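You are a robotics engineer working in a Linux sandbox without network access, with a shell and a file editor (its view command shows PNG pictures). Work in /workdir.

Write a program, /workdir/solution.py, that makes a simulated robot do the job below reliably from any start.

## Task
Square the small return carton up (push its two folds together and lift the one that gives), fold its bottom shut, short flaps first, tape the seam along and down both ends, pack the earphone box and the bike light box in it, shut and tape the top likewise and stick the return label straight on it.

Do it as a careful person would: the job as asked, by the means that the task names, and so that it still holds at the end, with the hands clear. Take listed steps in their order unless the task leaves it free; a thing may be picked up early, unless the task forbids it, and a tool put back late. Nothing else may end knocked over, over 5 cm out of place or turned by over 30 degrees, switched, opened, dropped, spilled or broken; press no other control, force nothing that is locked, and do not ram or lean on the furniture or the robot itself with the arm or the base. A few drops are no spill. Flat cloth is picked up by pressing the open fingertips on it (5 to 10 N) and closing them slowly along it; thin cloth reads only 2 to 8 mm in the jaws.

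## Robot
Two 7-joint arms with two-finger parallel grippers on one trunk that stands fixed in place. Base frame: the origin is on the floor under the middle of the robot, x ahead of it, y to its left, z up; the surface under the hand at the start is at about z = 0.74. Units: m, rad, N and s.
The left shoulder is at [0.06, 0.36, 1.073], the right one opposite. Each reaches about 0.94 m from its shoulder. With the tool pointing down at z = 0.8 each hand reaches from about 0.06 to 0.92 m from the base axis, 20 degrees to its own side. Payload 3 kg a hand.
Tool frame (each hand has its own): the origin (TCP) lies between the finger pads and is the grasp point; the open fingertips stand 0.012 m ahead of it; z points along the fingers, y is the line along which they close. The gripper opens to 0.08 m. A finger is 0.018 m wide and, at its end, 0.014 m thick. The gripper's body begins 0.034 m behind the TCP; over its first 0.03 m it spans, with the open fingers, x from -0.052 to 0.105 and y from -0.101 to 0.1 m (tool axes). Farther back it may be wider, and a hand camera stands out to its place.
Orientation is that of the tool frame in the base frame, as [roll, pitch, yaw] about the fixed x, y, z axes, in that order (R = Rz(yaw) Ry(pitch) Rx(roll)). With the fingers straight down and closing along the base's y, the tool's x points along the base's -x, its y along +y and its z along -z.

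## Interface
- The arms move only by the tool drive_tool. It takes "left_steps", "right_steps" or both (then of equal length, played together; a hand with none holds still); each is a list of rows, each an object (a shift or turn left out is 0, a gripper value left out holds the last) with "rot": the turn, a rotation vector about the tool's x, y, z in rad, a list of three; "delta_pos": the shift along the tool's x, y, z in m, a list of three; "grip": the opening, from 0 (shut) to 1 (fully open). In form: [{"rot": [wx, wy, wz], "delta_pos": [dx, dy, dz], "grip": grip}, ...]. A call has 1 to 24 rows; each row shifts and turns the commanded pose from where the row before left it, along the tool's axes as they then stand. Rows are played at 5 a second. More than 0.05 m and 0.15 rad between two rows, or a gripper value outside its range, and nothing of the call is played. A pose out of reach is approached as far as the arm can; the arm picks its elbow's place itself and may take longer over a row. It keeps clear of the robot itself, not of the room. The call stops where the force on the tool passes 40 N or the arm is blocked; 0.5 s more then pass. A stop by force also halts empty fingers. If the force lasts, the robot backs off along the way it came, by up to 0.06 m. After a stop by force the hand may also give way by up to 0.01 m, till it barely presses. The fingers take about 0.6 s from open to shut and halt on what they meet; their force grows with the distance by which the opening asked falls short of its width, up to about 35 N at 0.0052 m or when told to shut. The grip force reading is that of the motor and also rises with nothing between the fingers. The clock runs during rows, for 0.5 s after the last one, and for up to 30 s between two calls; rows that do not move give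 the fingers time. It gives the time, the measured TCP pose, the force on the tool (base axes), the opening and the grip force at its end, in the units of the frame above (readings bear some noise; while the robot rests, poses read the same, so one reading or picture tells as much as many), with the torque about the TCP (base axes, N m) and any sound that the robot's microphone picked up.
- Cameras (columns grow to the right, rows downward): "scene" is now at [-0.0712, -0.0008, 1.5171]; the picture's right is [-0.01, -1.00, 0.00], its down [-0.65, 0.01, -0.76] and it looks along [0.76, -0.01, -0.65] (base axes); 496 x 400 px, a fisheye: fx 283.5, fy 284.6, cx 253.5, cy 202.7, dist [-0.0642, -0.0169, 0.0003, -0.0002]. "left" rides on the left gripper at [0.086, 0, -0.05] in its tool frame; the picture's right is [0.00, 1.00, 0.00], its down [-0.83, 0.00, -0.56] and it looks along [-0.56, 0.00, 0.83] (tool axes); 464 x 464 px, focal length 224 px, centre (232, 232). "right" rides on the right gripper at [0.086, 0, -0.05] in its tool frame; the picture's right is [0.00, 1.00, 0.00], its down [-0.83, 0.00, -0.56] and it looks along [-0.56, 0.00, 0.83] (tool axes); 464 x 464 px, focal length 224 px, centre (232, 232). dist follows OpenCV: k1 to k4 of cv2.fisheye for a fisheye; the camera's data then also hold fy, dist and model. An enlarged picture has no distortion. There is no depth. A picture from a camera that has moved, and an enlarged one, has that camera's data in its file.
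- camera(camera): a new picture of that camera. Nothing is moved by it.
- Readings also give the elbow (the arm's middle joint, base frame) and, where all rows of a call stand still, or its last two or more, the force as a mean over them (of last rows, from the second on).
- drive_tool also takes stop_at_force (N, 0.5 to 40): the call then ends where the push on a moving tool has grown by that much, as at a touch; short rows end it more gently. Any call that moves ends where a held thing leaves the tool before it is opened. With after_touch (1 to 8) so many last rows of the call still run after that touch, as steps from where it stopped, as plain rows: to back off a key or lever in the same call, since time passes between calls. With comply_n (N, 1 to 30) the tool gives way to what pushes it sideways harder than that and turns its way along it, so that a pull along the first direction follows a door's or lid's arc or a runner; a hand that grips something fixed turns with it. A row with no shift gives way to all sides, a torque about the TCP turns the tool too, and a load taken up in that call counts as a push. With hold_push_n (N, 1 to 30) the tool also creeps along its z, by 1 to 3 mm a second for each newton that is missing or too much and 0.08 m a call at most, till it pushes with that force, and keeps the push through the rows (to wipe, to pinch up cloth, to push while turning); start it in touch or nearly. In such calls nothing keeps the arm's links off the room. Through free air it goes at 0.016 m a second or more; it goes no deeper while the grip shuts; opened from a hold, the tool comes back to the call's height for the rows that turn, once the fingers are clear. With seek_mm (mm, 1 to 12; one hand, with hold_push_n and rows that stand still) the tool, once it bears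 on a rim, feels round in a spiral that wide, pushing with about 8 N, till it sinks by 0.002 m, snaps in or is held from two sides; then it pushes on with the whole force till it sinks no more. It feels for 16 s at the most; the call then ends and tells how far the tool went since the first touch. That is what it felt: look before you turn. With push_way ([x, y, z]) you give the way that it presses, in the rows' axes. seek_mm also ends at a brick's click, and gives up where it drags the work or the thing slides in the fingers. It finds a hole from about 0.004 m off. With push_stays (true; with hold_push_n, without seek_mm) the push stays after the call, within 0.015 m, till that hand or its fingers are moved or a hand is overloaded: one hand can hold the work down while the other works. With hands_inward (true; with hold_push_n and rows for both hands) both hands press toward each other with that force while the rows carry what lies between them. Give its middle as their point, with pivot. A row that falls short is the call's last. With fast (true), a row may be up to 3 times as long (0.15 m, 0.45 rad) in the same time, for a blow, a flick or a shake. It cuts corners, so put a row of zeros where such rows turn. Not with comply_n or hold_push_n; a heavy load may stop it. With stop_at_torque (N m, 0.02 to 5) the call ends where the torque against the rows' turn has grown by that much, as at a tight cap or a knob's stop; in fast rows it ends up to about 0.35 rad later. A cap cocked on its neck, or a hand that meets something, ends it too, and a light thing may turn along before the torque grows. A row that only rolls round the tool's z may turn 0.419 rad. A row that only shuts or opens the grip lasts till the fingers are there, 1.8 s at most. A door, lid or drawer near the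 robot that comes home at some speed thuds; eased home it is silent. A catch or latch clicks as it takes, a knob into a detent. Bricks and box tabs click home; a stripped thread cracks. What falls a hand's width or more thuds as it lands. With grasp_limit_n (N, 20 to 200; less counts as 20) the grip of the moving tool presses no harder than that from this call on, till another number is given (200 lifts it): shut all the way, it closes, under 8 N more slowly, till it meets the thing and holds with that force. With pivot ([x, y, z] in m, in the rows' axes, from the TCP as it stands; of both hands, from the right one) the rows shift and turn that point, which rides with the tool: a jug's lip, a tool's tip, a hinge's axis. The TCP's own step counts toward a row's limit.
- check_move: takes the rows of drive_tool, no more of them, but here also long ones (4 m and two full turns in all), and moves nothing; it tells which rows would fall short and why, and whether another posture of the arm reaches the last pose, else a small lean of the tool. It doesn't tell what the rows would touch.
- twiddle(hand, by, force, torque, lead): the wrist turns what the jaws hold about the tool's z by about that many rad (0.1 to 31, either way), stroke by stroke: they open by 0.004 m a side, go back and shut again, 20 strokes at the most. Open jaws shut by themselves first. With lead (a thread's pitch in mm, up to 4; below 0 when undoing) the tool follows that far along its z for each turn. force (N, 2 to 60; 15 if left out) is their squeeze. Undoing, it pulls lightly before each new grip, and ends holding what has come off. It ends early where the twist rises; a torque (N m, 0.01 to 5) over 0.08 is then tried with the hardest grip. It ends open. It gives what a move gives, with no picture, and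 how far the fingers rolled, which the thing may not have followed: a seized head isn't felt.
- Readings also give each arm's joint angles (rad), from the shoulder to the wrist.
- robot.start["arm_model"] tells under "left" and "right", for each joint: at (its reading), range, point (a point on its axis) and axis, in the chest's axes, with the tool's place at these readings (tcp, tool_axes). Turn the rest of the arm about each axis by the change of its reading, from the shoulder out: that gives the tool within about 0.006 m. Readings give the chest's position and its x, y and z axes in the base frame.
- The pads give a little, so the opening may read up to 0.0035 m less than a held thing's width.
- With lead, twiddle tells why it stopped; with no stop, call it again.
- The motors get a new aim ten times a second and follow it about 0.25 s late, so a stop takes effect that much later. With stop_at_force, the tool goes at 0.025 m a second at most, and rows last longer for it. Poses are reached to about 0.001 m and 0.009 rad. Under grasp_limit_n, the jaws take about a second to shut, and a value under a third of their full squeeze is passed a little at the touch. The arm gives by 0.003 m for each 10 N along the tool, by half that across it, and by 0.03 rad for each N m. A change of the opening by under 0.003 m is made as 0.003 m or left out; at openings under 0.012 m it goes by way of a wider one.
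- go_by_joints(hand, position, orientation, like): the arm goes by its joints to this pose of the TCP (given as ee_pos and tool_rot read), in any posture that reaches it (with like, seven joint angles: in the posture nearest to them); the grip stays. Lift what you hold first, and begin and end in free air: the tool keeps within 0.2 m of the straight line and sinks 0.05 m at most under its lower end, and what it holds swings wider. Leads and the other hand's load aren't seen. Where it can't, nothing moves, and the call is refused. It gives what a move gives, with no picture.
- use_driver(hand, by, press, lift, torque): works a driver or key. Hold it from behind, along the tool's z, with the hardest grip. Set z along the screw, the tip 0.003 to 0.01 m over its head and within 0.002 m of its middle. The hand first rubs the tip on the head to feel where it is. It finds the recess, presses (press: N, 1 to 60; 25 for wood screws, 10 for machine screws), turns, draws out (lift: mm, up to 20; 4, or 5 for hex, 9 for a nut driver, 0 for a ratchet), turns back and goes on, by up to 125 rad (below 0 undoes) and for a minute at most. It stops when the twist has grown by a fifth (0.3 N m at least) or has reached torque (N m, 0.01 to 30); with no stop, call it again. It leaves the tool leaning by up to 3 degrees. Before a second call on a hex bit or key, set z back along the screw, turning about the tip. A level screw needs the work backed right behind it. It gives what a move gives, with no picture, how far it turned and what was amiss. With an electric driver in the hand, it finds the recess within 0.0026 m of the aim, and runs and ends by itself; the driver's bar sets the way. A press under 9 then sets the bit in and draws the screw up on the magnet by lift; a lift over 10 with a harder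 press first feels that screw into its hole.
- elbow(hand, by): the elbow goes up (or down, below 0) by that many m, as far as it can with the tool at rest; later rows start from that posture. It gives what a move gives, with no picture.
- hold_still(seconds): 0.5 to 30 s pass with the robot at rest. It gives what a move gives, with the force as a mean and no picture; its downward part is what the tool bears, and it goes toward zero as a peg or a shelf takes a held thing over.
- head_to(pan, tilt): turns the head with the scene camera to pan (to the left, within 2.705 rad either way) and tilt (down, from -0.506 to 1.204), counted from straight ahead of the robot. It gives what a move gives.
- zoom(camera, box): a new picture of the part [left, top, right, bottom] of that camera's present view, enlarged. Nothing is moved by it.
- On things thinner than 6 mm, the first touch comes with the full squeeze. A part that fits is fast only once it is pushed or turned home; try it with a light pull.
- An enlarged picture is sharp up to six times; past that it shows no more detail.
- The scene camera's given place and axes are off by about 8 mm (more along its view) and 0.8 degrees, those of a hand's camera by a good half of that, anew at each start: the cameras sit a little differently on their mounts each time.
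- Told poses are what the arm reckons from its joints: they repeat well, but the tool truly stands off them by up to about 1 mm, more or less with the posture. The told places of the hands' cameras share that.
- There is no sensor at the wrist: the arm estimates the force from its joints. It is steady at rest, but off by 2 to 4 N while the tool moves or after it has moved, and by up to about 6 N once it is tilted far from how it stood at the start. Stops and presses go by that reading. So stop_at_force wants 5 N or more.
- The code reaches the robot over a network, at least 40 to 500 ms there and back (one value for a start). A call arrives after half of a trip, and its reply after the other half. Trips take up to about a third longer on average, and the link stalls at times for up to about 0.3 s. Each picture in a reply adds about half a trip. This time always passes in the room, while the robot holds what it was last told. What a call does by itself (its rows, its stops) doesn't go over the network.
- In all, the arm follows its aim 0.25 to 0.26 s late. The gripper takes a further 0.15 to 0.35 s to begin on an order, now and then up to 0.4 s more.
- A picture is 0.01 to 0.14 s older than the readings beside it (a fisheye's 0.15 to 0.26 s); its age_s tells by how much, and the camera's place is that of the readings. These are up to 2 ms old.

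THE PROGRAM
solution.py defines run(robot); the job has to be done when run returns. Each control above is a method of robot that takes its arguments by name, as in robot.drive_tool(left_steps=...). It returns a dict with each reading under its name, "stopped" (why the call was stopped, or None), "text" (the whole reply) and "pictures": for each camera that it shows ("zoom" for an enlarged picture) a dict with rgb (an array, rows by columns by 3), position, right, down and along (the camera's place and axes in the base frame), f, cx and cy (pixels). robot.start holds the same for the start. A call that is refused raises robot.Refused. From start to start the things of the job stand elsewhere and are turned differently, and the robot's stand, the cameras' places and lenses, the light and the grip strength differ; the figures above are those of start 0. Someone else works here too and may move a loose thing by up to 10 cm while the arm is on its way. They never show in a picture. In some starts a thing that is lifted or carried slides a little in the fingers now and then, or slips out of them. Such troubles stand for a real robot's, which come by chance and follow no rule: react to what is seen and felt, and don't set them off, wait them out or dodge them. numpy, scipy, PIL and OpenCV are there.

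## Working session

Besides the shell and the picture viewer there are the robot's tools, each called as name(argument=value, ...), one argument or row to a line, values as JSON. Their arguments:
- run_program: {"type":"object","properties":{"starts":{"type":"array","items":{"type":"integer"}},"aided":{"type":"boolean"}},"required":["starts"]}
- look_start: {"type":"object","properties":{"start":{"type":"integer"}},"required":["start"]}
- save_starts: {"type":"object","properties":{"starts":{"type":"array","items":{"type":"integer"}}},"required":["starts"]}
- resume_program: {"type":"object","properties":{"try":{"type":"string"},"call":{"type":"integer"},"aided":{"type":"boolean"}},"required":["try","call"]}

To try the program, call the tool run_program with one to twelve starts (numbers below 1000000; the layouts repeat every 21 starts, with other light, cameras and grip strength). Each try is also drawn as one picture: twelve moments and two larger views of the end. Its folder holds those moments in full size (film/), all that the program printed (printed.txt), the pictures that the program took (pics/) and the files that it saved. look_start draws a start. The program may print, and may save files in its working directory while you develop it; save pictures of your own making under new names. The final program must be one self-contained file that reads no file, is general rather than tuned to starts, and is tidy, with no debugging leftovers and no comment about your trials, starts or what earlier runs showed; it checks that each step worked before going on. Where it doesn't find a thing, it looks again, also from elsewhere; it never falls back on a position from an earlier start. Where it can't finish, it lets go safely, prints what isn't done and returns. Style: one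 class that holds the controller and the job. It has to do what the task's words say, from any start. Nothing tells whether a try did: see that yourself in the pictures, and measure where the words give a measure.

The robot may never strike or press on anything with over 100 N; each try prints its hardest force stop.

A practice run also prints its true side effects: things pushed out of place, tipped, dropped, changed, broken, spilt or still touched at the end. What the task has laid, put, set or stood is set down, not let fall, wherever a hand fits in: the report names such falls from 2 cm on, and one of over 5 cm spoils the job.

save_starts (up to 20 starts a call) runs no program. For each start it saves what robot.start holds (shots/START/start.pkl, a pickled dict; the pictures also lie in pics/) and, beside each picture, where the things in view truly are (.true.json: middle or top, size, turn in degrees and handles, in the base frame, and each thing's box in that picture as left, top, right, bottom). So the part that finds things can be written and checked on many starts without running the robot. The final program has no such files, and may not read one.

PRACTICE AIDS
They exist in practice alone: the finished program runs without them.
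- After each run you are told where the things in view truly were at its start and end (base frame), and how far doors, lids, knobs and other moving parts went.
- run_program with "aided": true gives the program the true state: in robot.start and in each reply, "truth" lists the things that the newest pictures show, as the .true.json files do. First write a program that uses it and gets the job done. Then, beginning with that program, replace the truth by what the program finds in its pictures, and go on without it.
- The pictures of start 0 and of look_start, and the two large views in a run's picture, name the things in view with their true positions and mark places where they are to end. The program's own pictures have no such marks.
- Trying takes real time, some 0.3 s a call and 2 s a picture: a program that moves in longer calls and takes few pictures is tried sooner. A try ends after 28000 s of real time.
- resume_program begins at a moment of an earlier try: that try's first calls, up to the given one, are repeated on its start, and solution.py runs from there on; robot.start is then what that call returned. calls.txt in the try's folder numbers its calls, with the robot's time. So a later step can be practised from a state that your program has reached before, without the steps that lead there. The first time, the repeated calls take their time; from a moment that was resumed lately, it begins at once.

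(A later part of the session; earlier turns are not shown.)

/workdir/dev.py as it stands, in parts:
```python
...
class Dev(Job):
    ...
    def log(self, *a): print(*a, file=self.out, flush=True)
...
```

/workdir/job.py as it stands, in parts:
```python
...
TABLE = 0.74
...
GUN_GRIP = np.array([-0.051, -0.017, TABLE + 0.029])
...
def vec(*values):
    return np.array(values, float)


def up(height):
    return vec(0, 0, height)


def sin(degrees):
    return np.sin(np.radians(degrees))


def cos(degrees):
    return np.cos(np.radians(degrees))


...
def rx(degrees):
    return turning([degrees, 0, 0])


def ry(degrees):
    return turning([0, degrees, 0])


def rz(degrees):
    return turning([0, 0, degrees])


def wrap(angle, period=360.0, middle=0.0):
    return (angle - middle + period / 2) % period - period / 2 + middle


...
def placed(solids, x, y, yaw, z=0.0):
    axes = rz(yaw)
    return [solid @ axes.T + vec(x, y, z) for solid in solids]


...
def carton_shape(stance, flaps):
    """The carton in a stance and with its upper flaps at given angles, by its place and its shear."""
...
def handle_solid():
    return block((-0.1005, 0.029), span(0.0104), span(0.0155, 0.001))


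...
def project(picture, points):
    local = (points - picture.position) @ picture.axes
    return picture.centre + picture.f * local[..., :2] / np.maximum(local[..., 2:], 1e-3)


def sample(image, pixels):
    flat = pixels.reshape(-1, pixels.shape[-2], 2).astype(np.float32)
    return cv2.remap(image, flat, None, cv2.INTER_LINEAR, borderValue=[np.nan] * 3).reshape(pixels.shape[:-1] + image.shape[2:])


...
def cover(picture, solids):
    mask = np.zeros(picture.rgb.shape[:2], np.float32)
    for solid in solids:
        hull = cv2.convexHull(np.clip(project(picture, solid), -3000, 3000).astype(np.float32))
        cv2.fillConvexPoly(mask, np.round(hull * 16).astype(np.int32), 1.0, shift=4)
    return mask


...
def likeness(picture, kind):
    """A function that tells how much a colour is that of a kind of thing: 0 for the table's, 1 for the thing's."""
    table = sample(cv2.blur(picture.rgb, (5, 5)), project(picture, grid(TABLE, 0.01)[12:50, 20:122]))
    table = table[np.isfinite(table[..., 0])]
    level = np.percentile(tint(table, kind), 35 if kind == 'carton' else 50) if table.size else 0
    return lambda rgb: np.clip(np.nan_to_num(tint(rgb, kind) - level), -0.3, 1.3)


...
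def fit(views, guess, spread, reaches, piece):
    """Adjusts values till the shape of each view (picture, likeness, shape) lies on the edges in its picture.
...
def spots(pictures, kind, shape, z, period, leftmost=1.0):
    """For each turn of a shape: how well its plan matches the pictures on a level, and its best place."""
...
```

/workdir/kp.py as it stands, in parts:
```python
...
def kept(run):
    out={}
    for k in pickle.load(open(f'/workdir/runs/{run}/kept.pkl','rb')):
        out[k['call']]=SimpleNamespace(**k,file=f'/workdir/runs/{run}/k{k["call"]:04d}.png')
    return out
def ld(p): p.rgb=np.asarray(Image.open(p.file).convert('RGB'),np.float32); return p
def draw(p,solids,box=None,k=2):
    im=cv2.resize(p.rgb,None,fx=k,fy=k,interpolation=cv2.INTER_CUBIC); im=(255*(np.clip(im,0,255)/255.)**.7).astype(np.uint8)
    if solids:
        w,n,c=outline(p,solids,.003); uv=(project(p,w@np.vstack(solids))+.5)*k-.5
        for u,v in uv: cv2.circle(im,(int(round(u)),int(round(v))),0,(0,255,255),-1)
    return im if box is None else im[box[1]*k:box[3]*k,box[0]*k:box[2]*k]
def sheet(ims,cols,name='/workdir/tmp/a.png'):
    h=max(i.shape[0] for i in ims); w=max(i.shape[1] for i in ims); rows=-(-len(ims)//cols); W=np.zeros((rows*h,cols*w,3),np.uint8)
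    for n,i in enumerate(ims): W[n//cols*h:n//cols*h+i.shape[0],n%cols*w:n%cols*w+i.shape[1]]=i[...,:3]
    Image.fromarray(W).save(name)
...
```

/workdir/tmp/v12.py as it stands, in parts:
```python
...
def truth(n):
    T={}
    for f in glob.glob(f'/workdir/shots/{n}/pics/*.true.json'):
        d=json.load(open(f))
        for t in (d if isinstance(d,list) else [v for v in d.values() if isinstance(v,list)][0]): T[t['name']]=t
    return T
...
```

View /workdir/tmp/a.png

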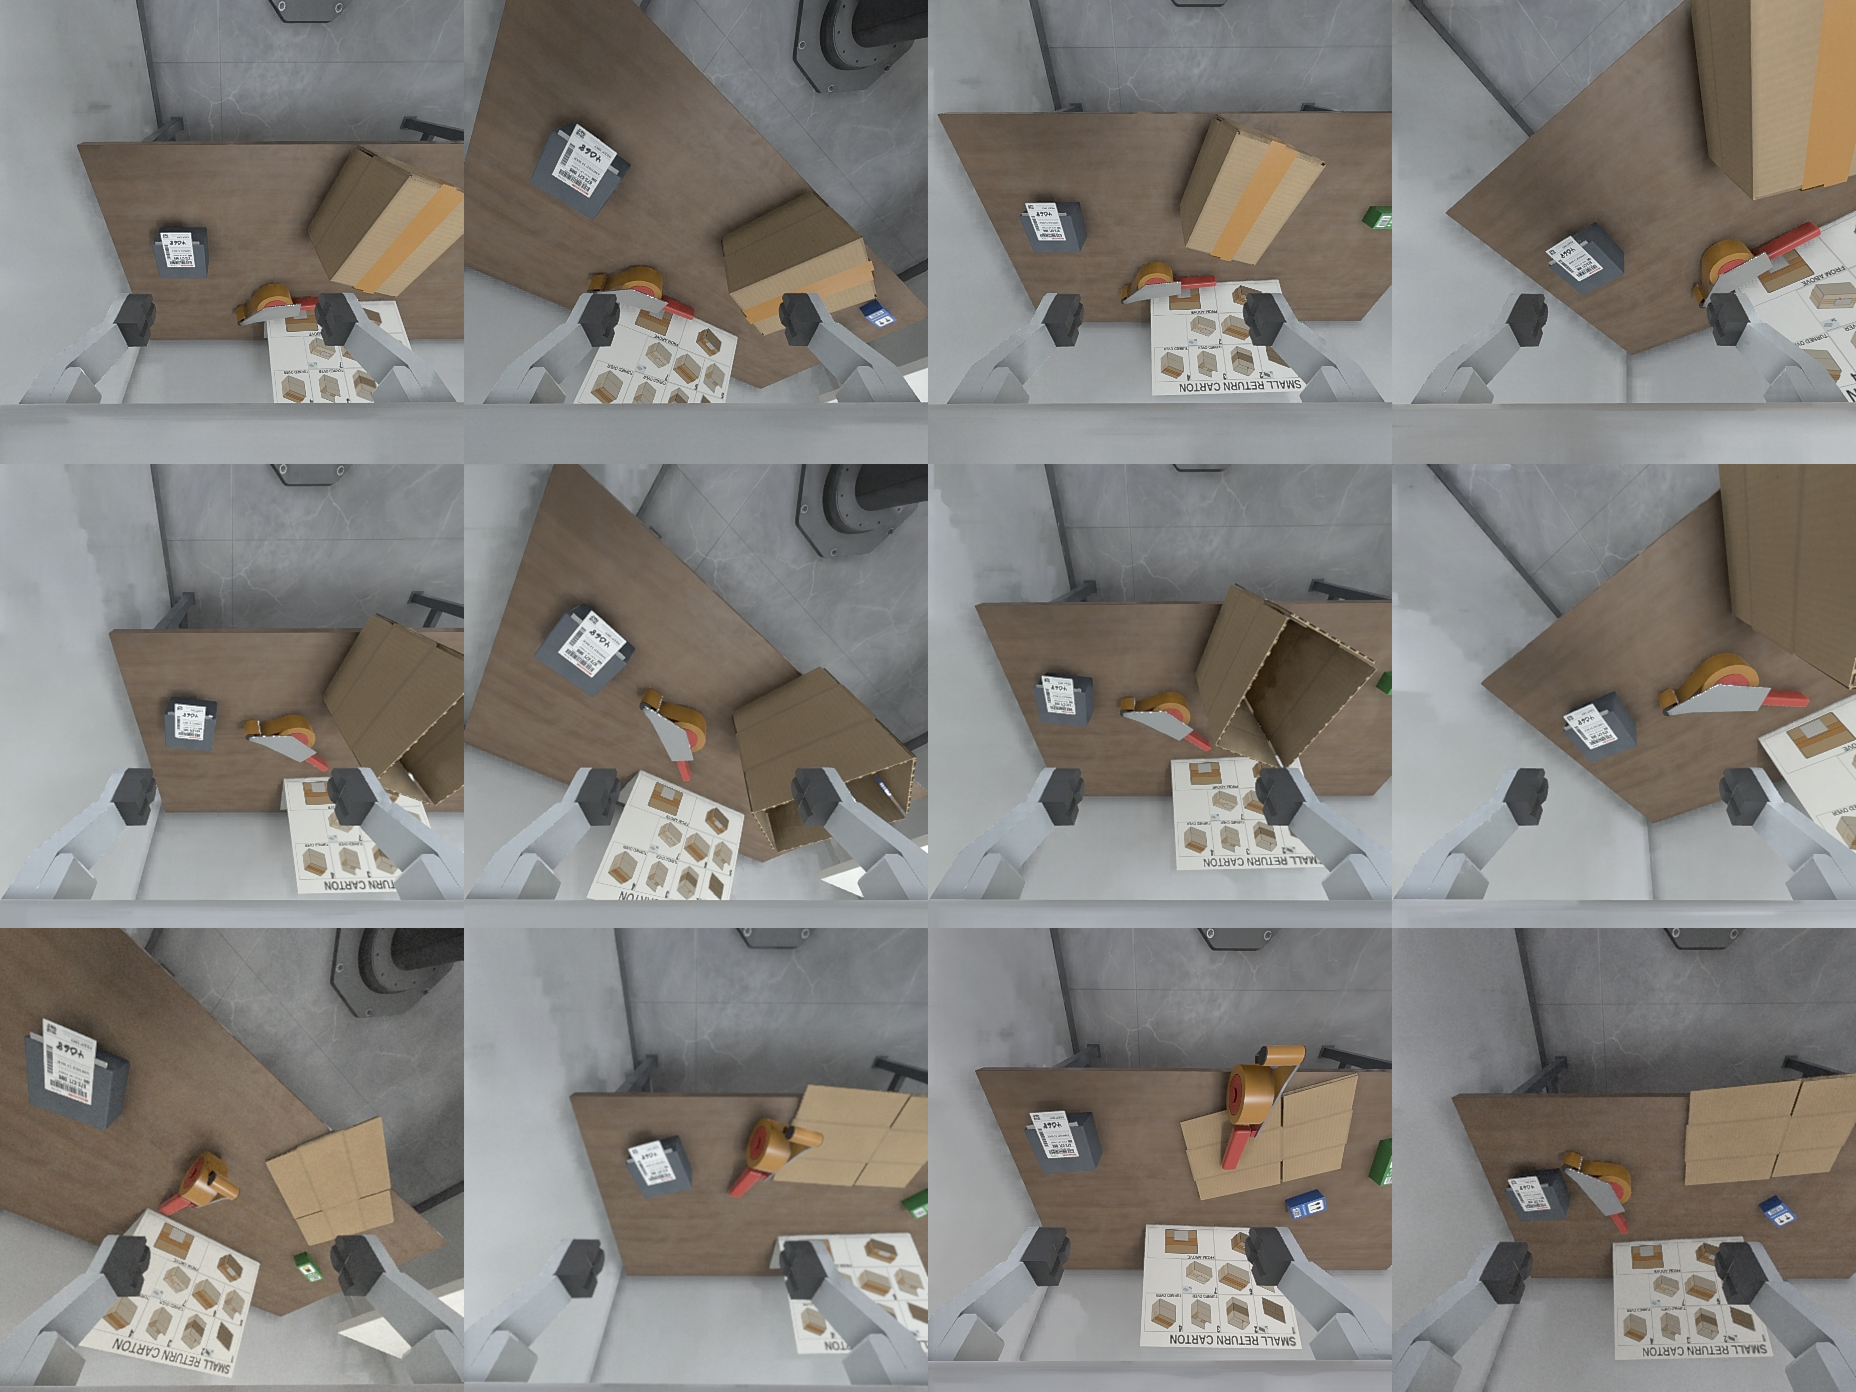

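```bash
cd /workdir; python3 - <<'E'
from kp import *
np.set_printoptions(precision=3)
K=kept('068_start9')
def top(p,z,box,k=1600):
    xs=np.arange(box[0],box[1],1/k); ys=np.arange(box[2],box[3],1/k)
    P=np.dstack(np.meshgrid(xs[::-1],ys[::-1],indexing='ij')+[np.full((len(xs),len(ys)),z)]) if 0 else np.dstack([*np.meshgrid(xs[::-1],ys[::-1],indexing='ij'),np.full((len(xs),len(ys)),z)])
    im=np.nan_to_num(sample(p.rgb,project(p,P))); im=(255*(im/255)**.7).astype(np.uint8).copy()
    for x in np.arange(np.ceil(box[0]*10)/10,box[1],.1): r=int((box[1]-x)*k); cv2.line(im,(0,r),(9999,r),(0,255,255),1); cv2.putText(im,'%.1f'%x,(0,r),0,.5,(0,255,255))
    for y in np.arange(np.ceil(box[2]*10)/10,box[3],.1): c=int((box[3]-y)*k); cv2.line(im,(c,0),(c,9999),(0,255,255),1); cv2.putText(im,'%.1f'%y,(c,12),0,.5,(0,255,255))
    return im
sheet([top(ld(K[c]),.74,(.65,1.2,-.45,.25),1100) for c in (222,226,367,397)],2)
print([ (c,K[c].position) for c in (222,226,367,397)])
E
```

```text
[(222, array([ 0.536, -0.357,  1.178])), (226, array([ 0.548, -0.173,  1.158])), (367, array([ 0.414, -0.302,  1.218])), (397, array([ 0.548, -0.173,  1.158]))]
```

View /workdir/tmp/a.png

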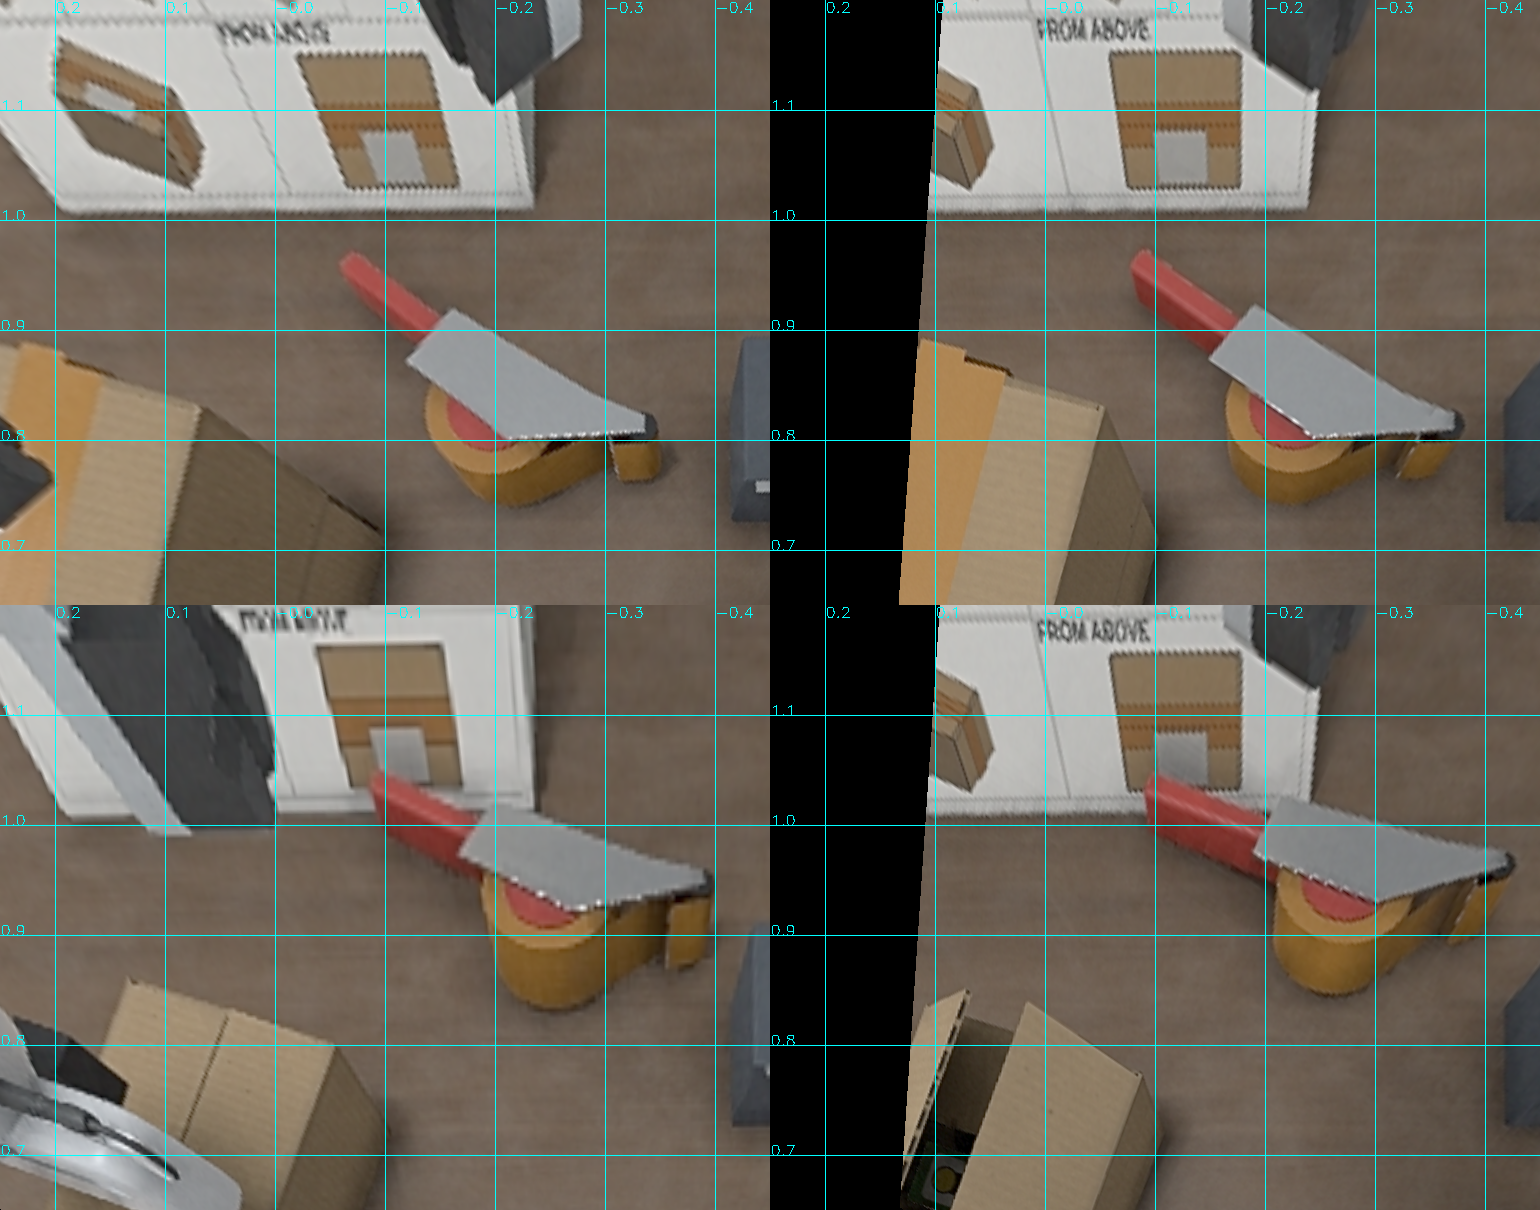

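```bash
cd /workdir; cat ed.py; cat > tmp/g1.py <<'E'
from kp import *
import job, time
np.set_printoptions(precision=3)
RESTS = {'flat': (0, 0), 'on its back': (0, 184), 'on its rim': (-90, -21), 'on its edge': (90, -4)}
def drum(x, y, radius, levels):
    return np.array([(x + radius * cos(a), y + radius * sin(a), z) for a in range(0, 360, 30) for z in levels])
def gun_body(rest):
    roll, pitch = RESTS[rest]
    solids = [handle_solid() + GUN_GRIP - up(TABLE), drum(0.0367, 0.009, 0.051, (0.005, 0.056)), drum(0.139, 0.019, 0.013, (0.005, 0.055))]
    solids = [s @ (ry(pitch) @ rx(roll)).T for s in solids]
    low=np.vstack(solids)[:,2].min()
    return lambda x,y,yaw: placed(solids,x,y,yaw,TABLE-low+(0.005 if rest=='flat' else 0.001))
t0=job.tint
def tint2(rgb,kind):
    if kind!='warm': return t0(rgb,kind)
    r, g, b = np.moveaxis(np.log(rgb + 2.0), -1, 0); return (2*r-g-b)/1.2
job.tint=tint2
s0=job.spots
def find(p,verbose=False):
    like=likeness(p,'warm'); out=[]
    for rest in RESTS:
        shape=gun_body(rest)
        G=spots([p],'warm',shape,TABLE+0.04,360)[::3]
        G=sorted(G,reverse=True)[:12]
        for sc,g in G:
            v,q=fit([(p,like,shape)],g,(0.03,0.03,20),(0.03,0.02,0.012,0.008,0.005,0.004),0.008)
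            m=cover(p,shape(*v))>0; ins=np.mean(like(p.rgb[m])>.5) if m.any() else 0
            out.append((q,ins,sc,rest,v))
    return sorted(out,key=lambda o:-o[0]-o[1]*.5)
if __name__=='__main__':
    ims=[]
    for run,cs in (('068_start9',(149,220,222,224,226,362,367,397)),('065_start3',(275,277,279,281)),('064_start15',(319,321,323,325)),('063_start10',(40,42)),('063_start13',(40,)),('063_start16',(47,))):
        K=kept(run)
        for c in cs:
            p=ld(K[c]); t=time.time(); o=find(p); b=o[0]; riv=next(x for x in o if x[3]!=b[3] or abs(wrap(x[4][2]-b[4][2]))>40)
            tr=p.truth.get('red tape gun')
            print(run,c,'%.2f %.2f %.2f'%b[:3],b[3],b[4],'| rival %.2f %.2f'%riv[:2],riv[3],'%.1fs'%(time.time()-t),tr and (tr['centre'],tr['yaw'],tr['tilt']))
            uv=project(p,vec(*b[4][:2],.77)).astype(int); u,v=np.clip(uv,90,374)
            ims.append(draw(p,gun_body(b[3])(*b[4]),(u-90,v-90,u+90,v+90),2))
    sheet(ims,5)
E
PYTHONPATH=. python3 tmp/g1.py
```

```text
class Ed:
    def __init__(s, f='/workdir/job.py'): s.f = f; s.s = open(f).read()
    def rep(s, a, b, n=1):
        assert s.s.count(a) == n, (a, s.s.count(a)); s.s = s.s.replace(a, b)
    def cut(s, a, b, new):
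        assert s.s.count(a) == 1, (a, s.s.count(a)); i = s.s.index(a); j = s.s.index(b, i); s.s = s.s[:i] + new + s.s[j:]
    def save(s): compile(s.s, s.f, 'exec'); open(s.f, 'w').write(s.s)Traceback (most recent call last):
  File "/workdir/tmp/g1.py", line 1, in <module>
    from kp import *
  File "/workdir/kp.py", line 3, in <module>
    from job import *
  File "/workdir/job.py", line 4, in <module>
    import cv2
ModuleNotFoundError: No module named 'cv2'
```

View /workdir/tmp/a.png

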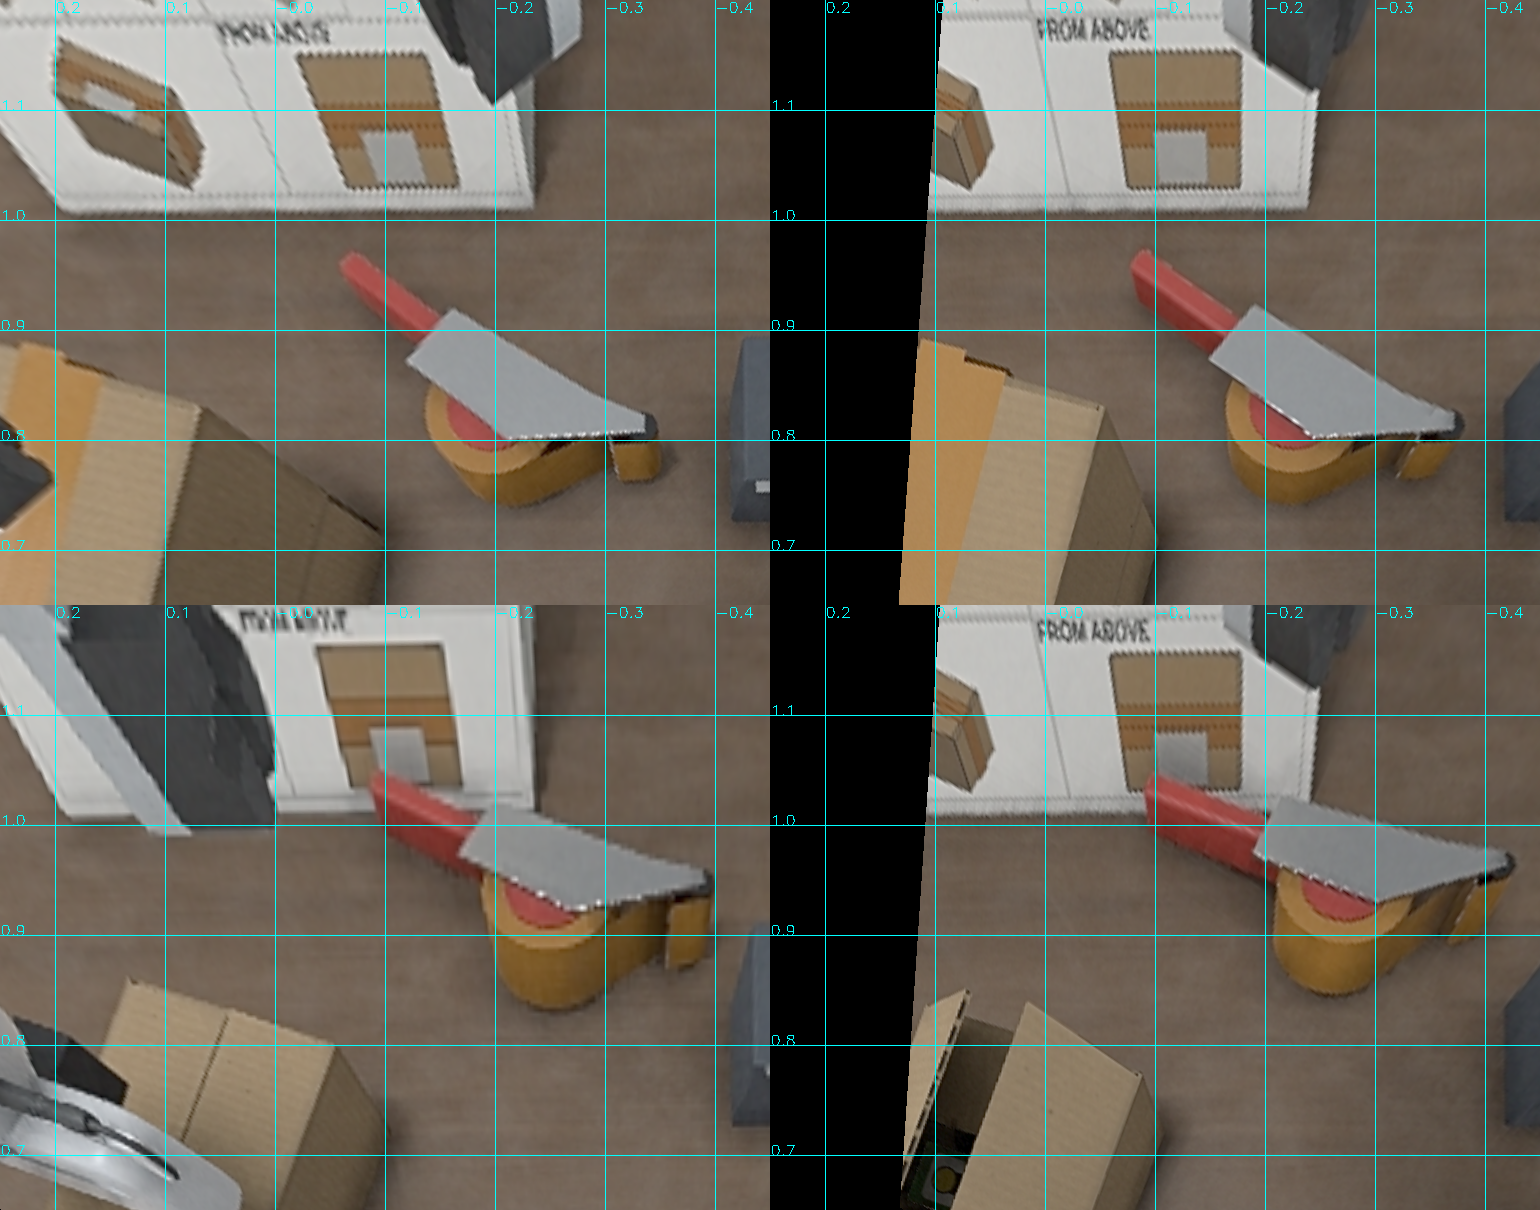

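```bash
cd /workdir; sed -i '1i import sys; sys.path.insert(0,"/workdir")' tmp/g1.py; python3 tmp/g1.py
```

```text
068_start9 149 0.60 0.93 0.55 flat [ 0.718 -0.31   1.175] | rival 0.51 0.88 on its back 4.7s ([0.719, -0.312, 0.769], 0.0, 0)
068_start9 220 0.47 0.54 0.46 on its back [ 0.819 -0.192 49.679] | rival 0.37 0.61 on its rim 4.0s None
068_start9 222 0.47 0.48 0.41 on its back [ 0.82  -0.192 49.322] | rival 0.35 0.55 on its rim 4.5s ([0.819, -0.199, 0.767], -129.0, 176)
068_start9 224 0.47 0.55 0.48 on its back [ 0.824 -0.195 49.411] | rival 0.33 0.50 on its edge 6.9s None
068_start9 226 0.30 0.95 0.33 on its edge [   0.698    0.063 -197.298] | rival 0.47 0.56 on its back 4.5s ([0.822, -0.2, 0.767], -129.0, 174)
068_start9 362 0.46 0.70 0.48 on its back [ 0.906 -0.223 57.791] | rival 0.44 0.62 on its rim 8.2s None
068_start9 367 0.58 0.65 0.49 on its rim [   0.874   -0.187 -138.313] | rival 0.48 0.62 on its back 8.3s ([0.904, -0.232, 0.767], -120.0, 175)
068_start9 397 0.51 0.65 0.55 on its back [ 0.918 -0.228 63.728] | rival 0.41 0.60 on its rim 7.6s ([0.915, -0.232, 0.767], -115.0, 176)
065_start3 275 0.33 0.57 0.58 on its back [ 0.983 -0.131 91.042] | rival 0.31 0.56 on its rim 8.2s None
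065_start3 277 0.50 0.63 0.56 on its back [ 0.982 -0.13  91.819] | rival 0.39 0.61 on its rim 7.8s None
065_start3 279 0.50 0.62 0.58 on its back [ 0.986 -0.129 91.633] | rival 0.41 0.59 on its rim 7.9s None
065_start3 281 0.50 0.67 0.59 on its back [ 0.985 -0.129 91.763] | rival 0.42 0.62 on its rim 8.3s None
064_start15 319 0.48 0.54 0.44 on its back [ 0.875 -0.113 47.653] | rival 0.41 0.62 on its rim 7.2s None
064_start15 321 0.47 0.51 0.39 on its back [ 0.877 -0.114 47.501] | rival 0.29 0.57 on its rim 8.8s None
064_start15 323 0.46 0.53 0.44 on its back [ 0.877 -0.116 47.743] | rival 0.34 0.58 on its rim 6.3s None
064_start15 325 0.49 0.56 0.45 on its back [ 0.879 -0.116 47.362] | rival 0.32 0.59 on its rim 6.5s None
063_start10 40 0.69 0.60 0.24 on its rim [  0.833  -0.176 179.658] | rival 0.53 0.59 on its edge 7.2s None
063_start10 42 0.59 0.66 0.31 on its rim [  0.826  -0.174 179.773] | rival 0.46 0.64 on its edge 4.4s ([0.825, -0.209, 0.789], 179.0, 90)
063_start13 40 0.61 0.68 0.26 on its rim [   0.681   -0.139 -195.924] | rival 0.40 0.67 on its edge 6.0s ([0.673, -0.171, 0.789], 163.0, 90)
063_start16 47 0.53 0.68 0.38 on its rim [  0.577  -0.11  184.205] | rival 0.44 0.70 flat 6.8s ([0.581, -0.142, 0.792], -178.0, 90)
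```

View /workdir/tmp/a.png

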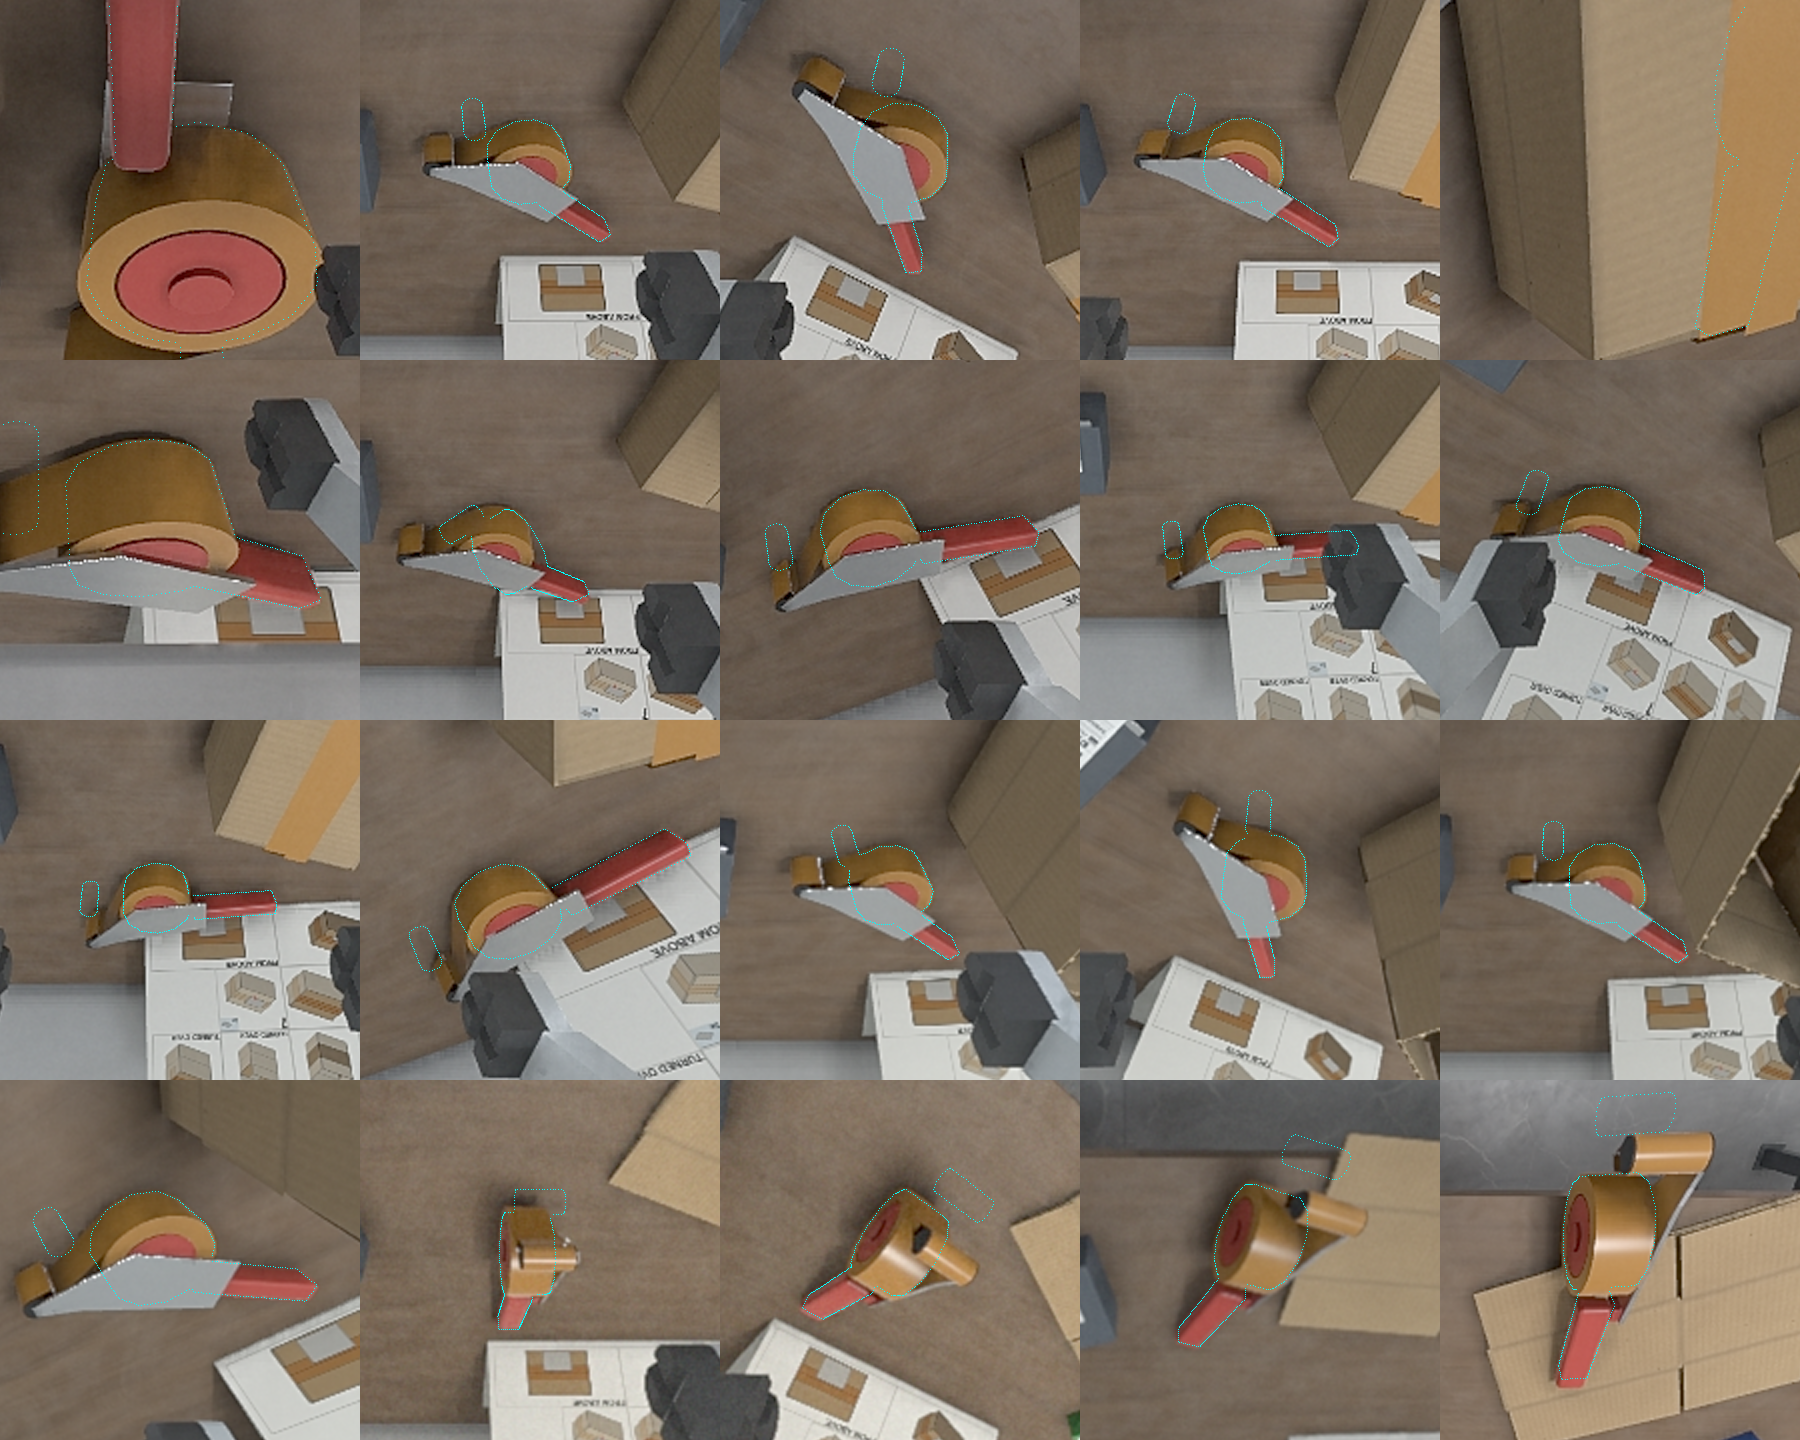

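```bash
cd /workdir; cat > tmp/g2.py <<'E'
import sys; sys.path.insert(0,"/workdir")
from kp import *
def top(p,F,z,k=2400,box=(-.17,.17,-.09,.09)):
    xs=np.arange(box[0],box[1],1/k); ys=np.arange(box[2],box[3],1/k)
    X,Y=np.meshgrid(xs,ys[::-1]); P=F(np.dstack([X,Y,np.full_like(X,z)]))
    im=np.nan_to_num(sample(p.rgb,project(p,P))); im=(255*(im/255)**.7).astype(np.uint8).copy()
    for x in np.arange(-.15,.16,.05): c=int((x-box[0])*k); cv2.line(im,(c,0),(c,9999),(0,255,255),1); cv2.putText(im,'%.2f'%x,(c,12),0,.4,(0,255,255))
    for y in np.arange(-.05,.06,.05): r=int((box[3]-y)*k); cv2.line(im,(0,r),(9999,r),(0,255,255),1); cv2.putText(im,'%.2f'%y,(0,r),0,.4,(0,255,255))
    return im
K=kept('068_start9'); ims=[]
for c in (222,226):
    t=K[c].truth['red tape gun']; R=rz(t['yaw']+180)@ry(t['tilt']*-1)
    ims.append(top(ld(K[c]),lambda P:(P-up(.029))@R.T+vec(*t['centre']),0.0))
for c in (15,149):
    ims.append(top(ld(K[c]),lambda P:P+vec(.719,-.312,.74),0.054))
sheet(ims,2)
E
python3 tmp/g2.py
```

```text
(no output)
```

View /workdir/tmp/a.png

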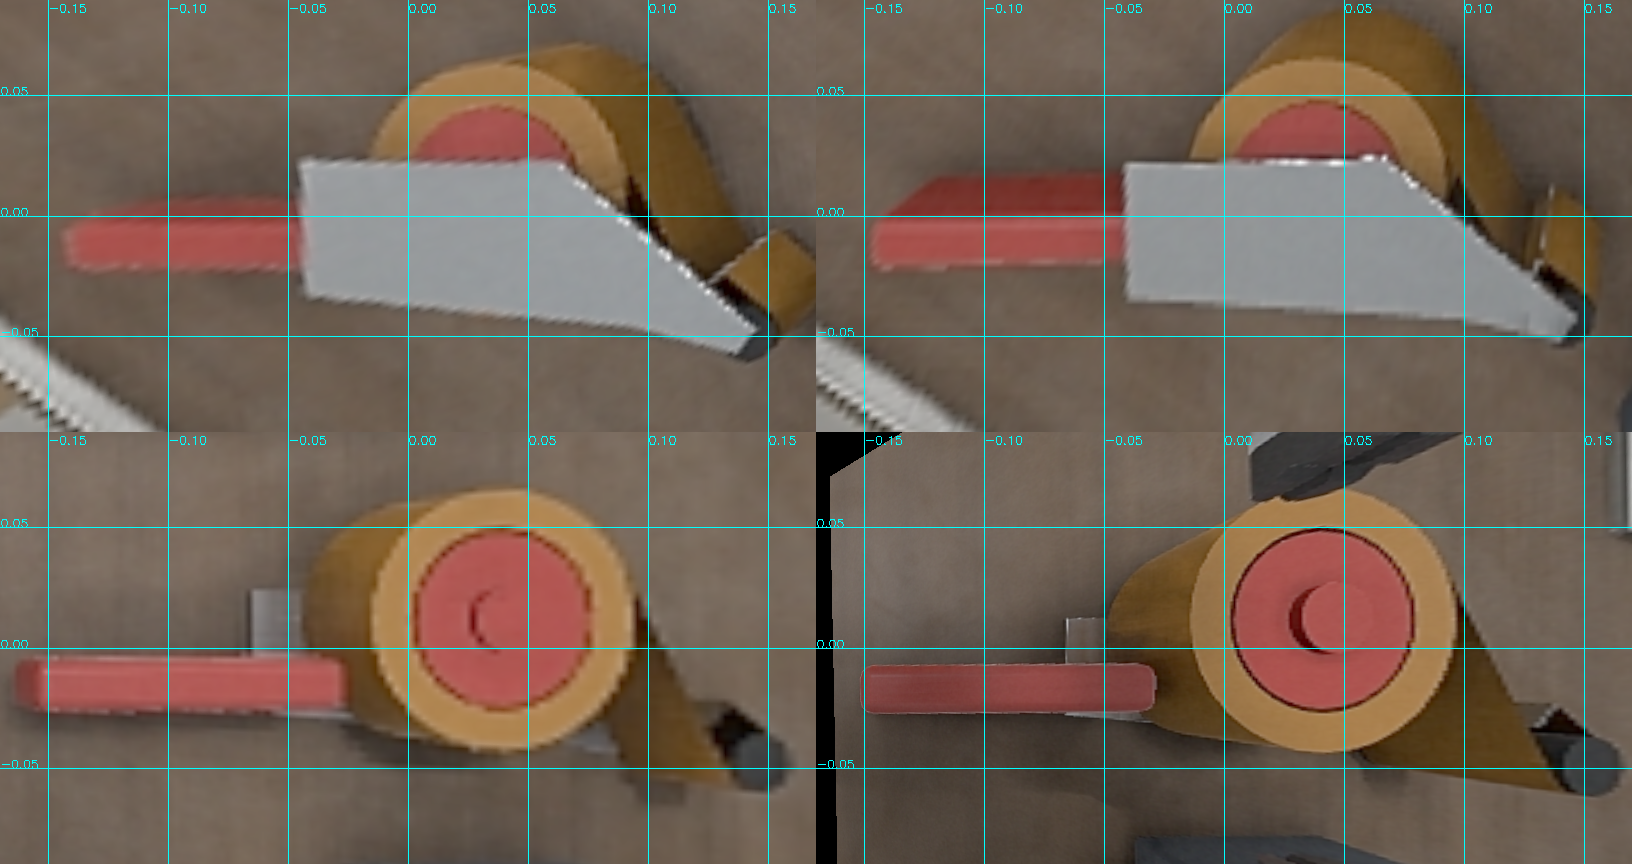

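```bash
cd /workdir; cat > tmp/g1.py <<'E'
import sys; sys.path.insert(0,"/workdir")
from kp import *
import job, time
np.set_printoptions(precision=3)
RESTS = {'flat': (0, 0), 'on its back': (0, 184), 'on its rim': (-90, -21), 'on its edge': (90, 3)}
def prism(plan, *levels):
    return np.array([(x, y, z) for x, y in plan for z in levels])
def gun_body(rest):
    roll, pitch = RESTS[rest]
    solids = [handle_solid() + GUN_GRIP - up(TABLE), prism([(0.038 + 0.053 * cos(a), 0.01 + 0.053 * sin(a)) for a in range(0, 360, 30)], 0.005, 0.054),
              prism([(0.08, 0.03), (0.133, -0.06), (0.152, -0.048)], 0.005, 0.053), prism([(-0.043, -0.035), (-0.043, 0.021), (0.065, 0.021), (0.143, -0.05)], 0.0)]
    solids = [s @ (ry(pitch) @ rx(roll)).T for s in solids]
    low=np.vstack(solids)[:,2].min()
    return lambda x,y,yaw: placed(solids,x,y,yaw,TABLE-low)
t0=job.tint
def tint2(rgb,kind):
    if kind!='warm': return t0(rgb,kind)
    r, g, b = np.moveaxis(np.log(rgb + 2.0), -1, 0); return (2*r-g-b)/1.2
job.tint=tint2
def find(p,verbose=False):
    p.rgb[cover(p,carton_shape(p.stance,p.flaps)(*p.carton))>0]=128
    like=likeness(p,'warm'); out=[]
    seen=like(cv2.blur(p.rgb,(3,3)))>.5
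    for rest in RESTS:
        body=gun_body(rest); shape=lambda *a: body(*a)[:3]
        G=spots([p],'warm',shape,TABLE+0.04,360)[::3]
        G=sorted(G,reverse=True)[:10]
        for sc,g in G:
            v,q=fit([(p,like,shape)],g,(0.03,0.03,20),(0.03,0.02,0.012,0.008,0.005,0.004),0.008)
            *warm,plate=body(*v); m=cover(p,warm)>0
            if (p.position-plate[0])@(rz(v[2])@ry(RESTS[rest][1])@rx(RESTS[rest][0]))[:,2]<0: m&=cover(p,[plate])==0
            near=cv2.dilate(m.astype(np.uint8),np.ones((41,41)))>0
            iou=(m&seen).sum()/max(1,(m|(seen&near)).sum())
            out.append((q,iou,sc,rest,v))
    return sorted(out,key=lambda o:-o[0]*.5-o[1])
if __name__=='__main__':
    ims=[]
    for run,cs in (('068_start9',(15,220,222,224,226,362,367,397)),('065_start3',(275,277,279,281)),('064_start15',(319,321,323,325)),('063_start10',(40,42)),('063_start13',(40,)),('063_start16',(47,))):
        K=kept(run)
        for c in cs:
            p=ld(K[c]); t=time.time(); o=find(p); b=o[0]; riv=next(x for x in o if x[3]!=b[3] or abs(wrap(x[4][2]-b[4][2]))>40)
            tr=p.truth.get('red tape gun')
            print(run,c,'%.2f %.2f %.2f'%b[:3],b[3],b[4],'| rival %.2f %.2f'%riv[:2],riv[3],'%.1fs'%(time.time()-t),tr and (tr['centre'],tr['yaw'],tr['tilt']))
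            uv=project(p,vec(*b[4][:2],.77)).astype(int); u,v=np.clip(uv,90,374)
            ims.append(draw(p,gun_body(b[3])(*b[4]),(u-90,v-90,u+90,v+90),2))
    sheet(ims,5)
E
python3 tmp/g1.py
```

```text
068_start9 15 0.88 0.92 0.63 flat [ 0.719 -0.311  0.319] | rival 0.47 0.61 flat 4.4s None
068_start9 220 0.59 0.85 0.36 on its back [ 0.821 -0.193 50.389] | rival 0.33 0.45 flat 3.1s None
068_start9 222 0.30 0.47 0.29 on its rim [   0.782   -0.167 -146.397] | rival 0.33 0.42 flat 3.1s ([0.819, -0.199, 0.767], -129.0, 176)
068_start9 224 0.60 0.86 0.36 on its back [ 0.826 -0.196 49.908] | rival 0.34 0.44 on its rim 7.2s None
068_start9 226 0.62 0.87 0.35 on its back [ 0.824 -0.195 49.696] | rival 0.32 0.43 flat 7.5s ([0.822, -0.2, 0.767], -129.0, 174)
068_start9 362 0.55 0.84 0.43 on its back [ 0.907 -0.229 57.323] | rival 0.32 0.56 flat 6.8s None
068_start9 367 0.59 0.81 0.42 on its back [ 0.907 -0.226 58.929] | rival 0.30 0.47 on its rim 7.5s ([0.904, -0.232, 0.767], -120.0, 175)
068_start9 397 0.65 0.79 0.45 on its back [ 0.92  -0.229 63.743] | rival 0.29 0.47 flat 7.4s ([0.915, -0.232, 0.767], -115.0, 176)
065_start3 275 0.52 0.72 0.46 on its back [ 0.986 -0.129 90.905] | rival 0.28 0.53 flat 5.1s None
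065_start3 277 0.69 0.67 0.33 on its back [ 0.985 -0.13  91.732] | rival 0.31 0.45 flat 6.0s None
065_start3 279 0.65 0.76 0.47 on its back [ 0.987 -0.128 91.251] | rival 0.27 0.43 flat 7.3s None
065_start3 281 0.64 0.80 0.48 on its back [ 0.987 -0.129 91.37 ] | rival 0.30 0.45 flat 6.9s None
064_start15 319 0.34 0.37 0.32 flat [ 0.812 -0.148 82.443] | rival 0.19 0.38 flat 7.7s None
064_start15 321 0.24 0.39 0.25 flat [ 0.806 -0.142 86.475] | rival 0.33 0.34 on its rim 7.5s None
064_start15 323 0.33 0.51 0.32 on its back [ 0.887 -0.092 41.324] | rival 0.27 0.48 on its rim 6.3s None
064_start15 325 0.60 0.87 0.40 on its back [ 0.881 -0.118 47.983] | rival 0.29 0.45 flat 5.3s None
063_start10 40 0.92 0.74 0.41 on its rim [   0.833   -0.176 -179.92 ] | rival 0.27 0.46 flat 7.6s None
063_start10 42 0.86 0.76 0.33 on its rim [  0.83   -0.175 179.965] | rival 0.31 0.56 flat 6.9s ([0.825, -0.209, 0.789], 179.0, 90)
063_start13 40 0.73 0.69 0.34 on its rim [  0.683  -0.141 164.826] | rival 0.21 0.53 flat 7.2s ([0.673, -0.171, 0.789], 163.0, 90)
063_start16 47 0.63 0.68 0.40 on its rim [   0.585   -0.11  -174.708] | rival 0.36 0.61 flat 7.2s ([0.581, -0.142, 0.792], -178.0, 90)
```

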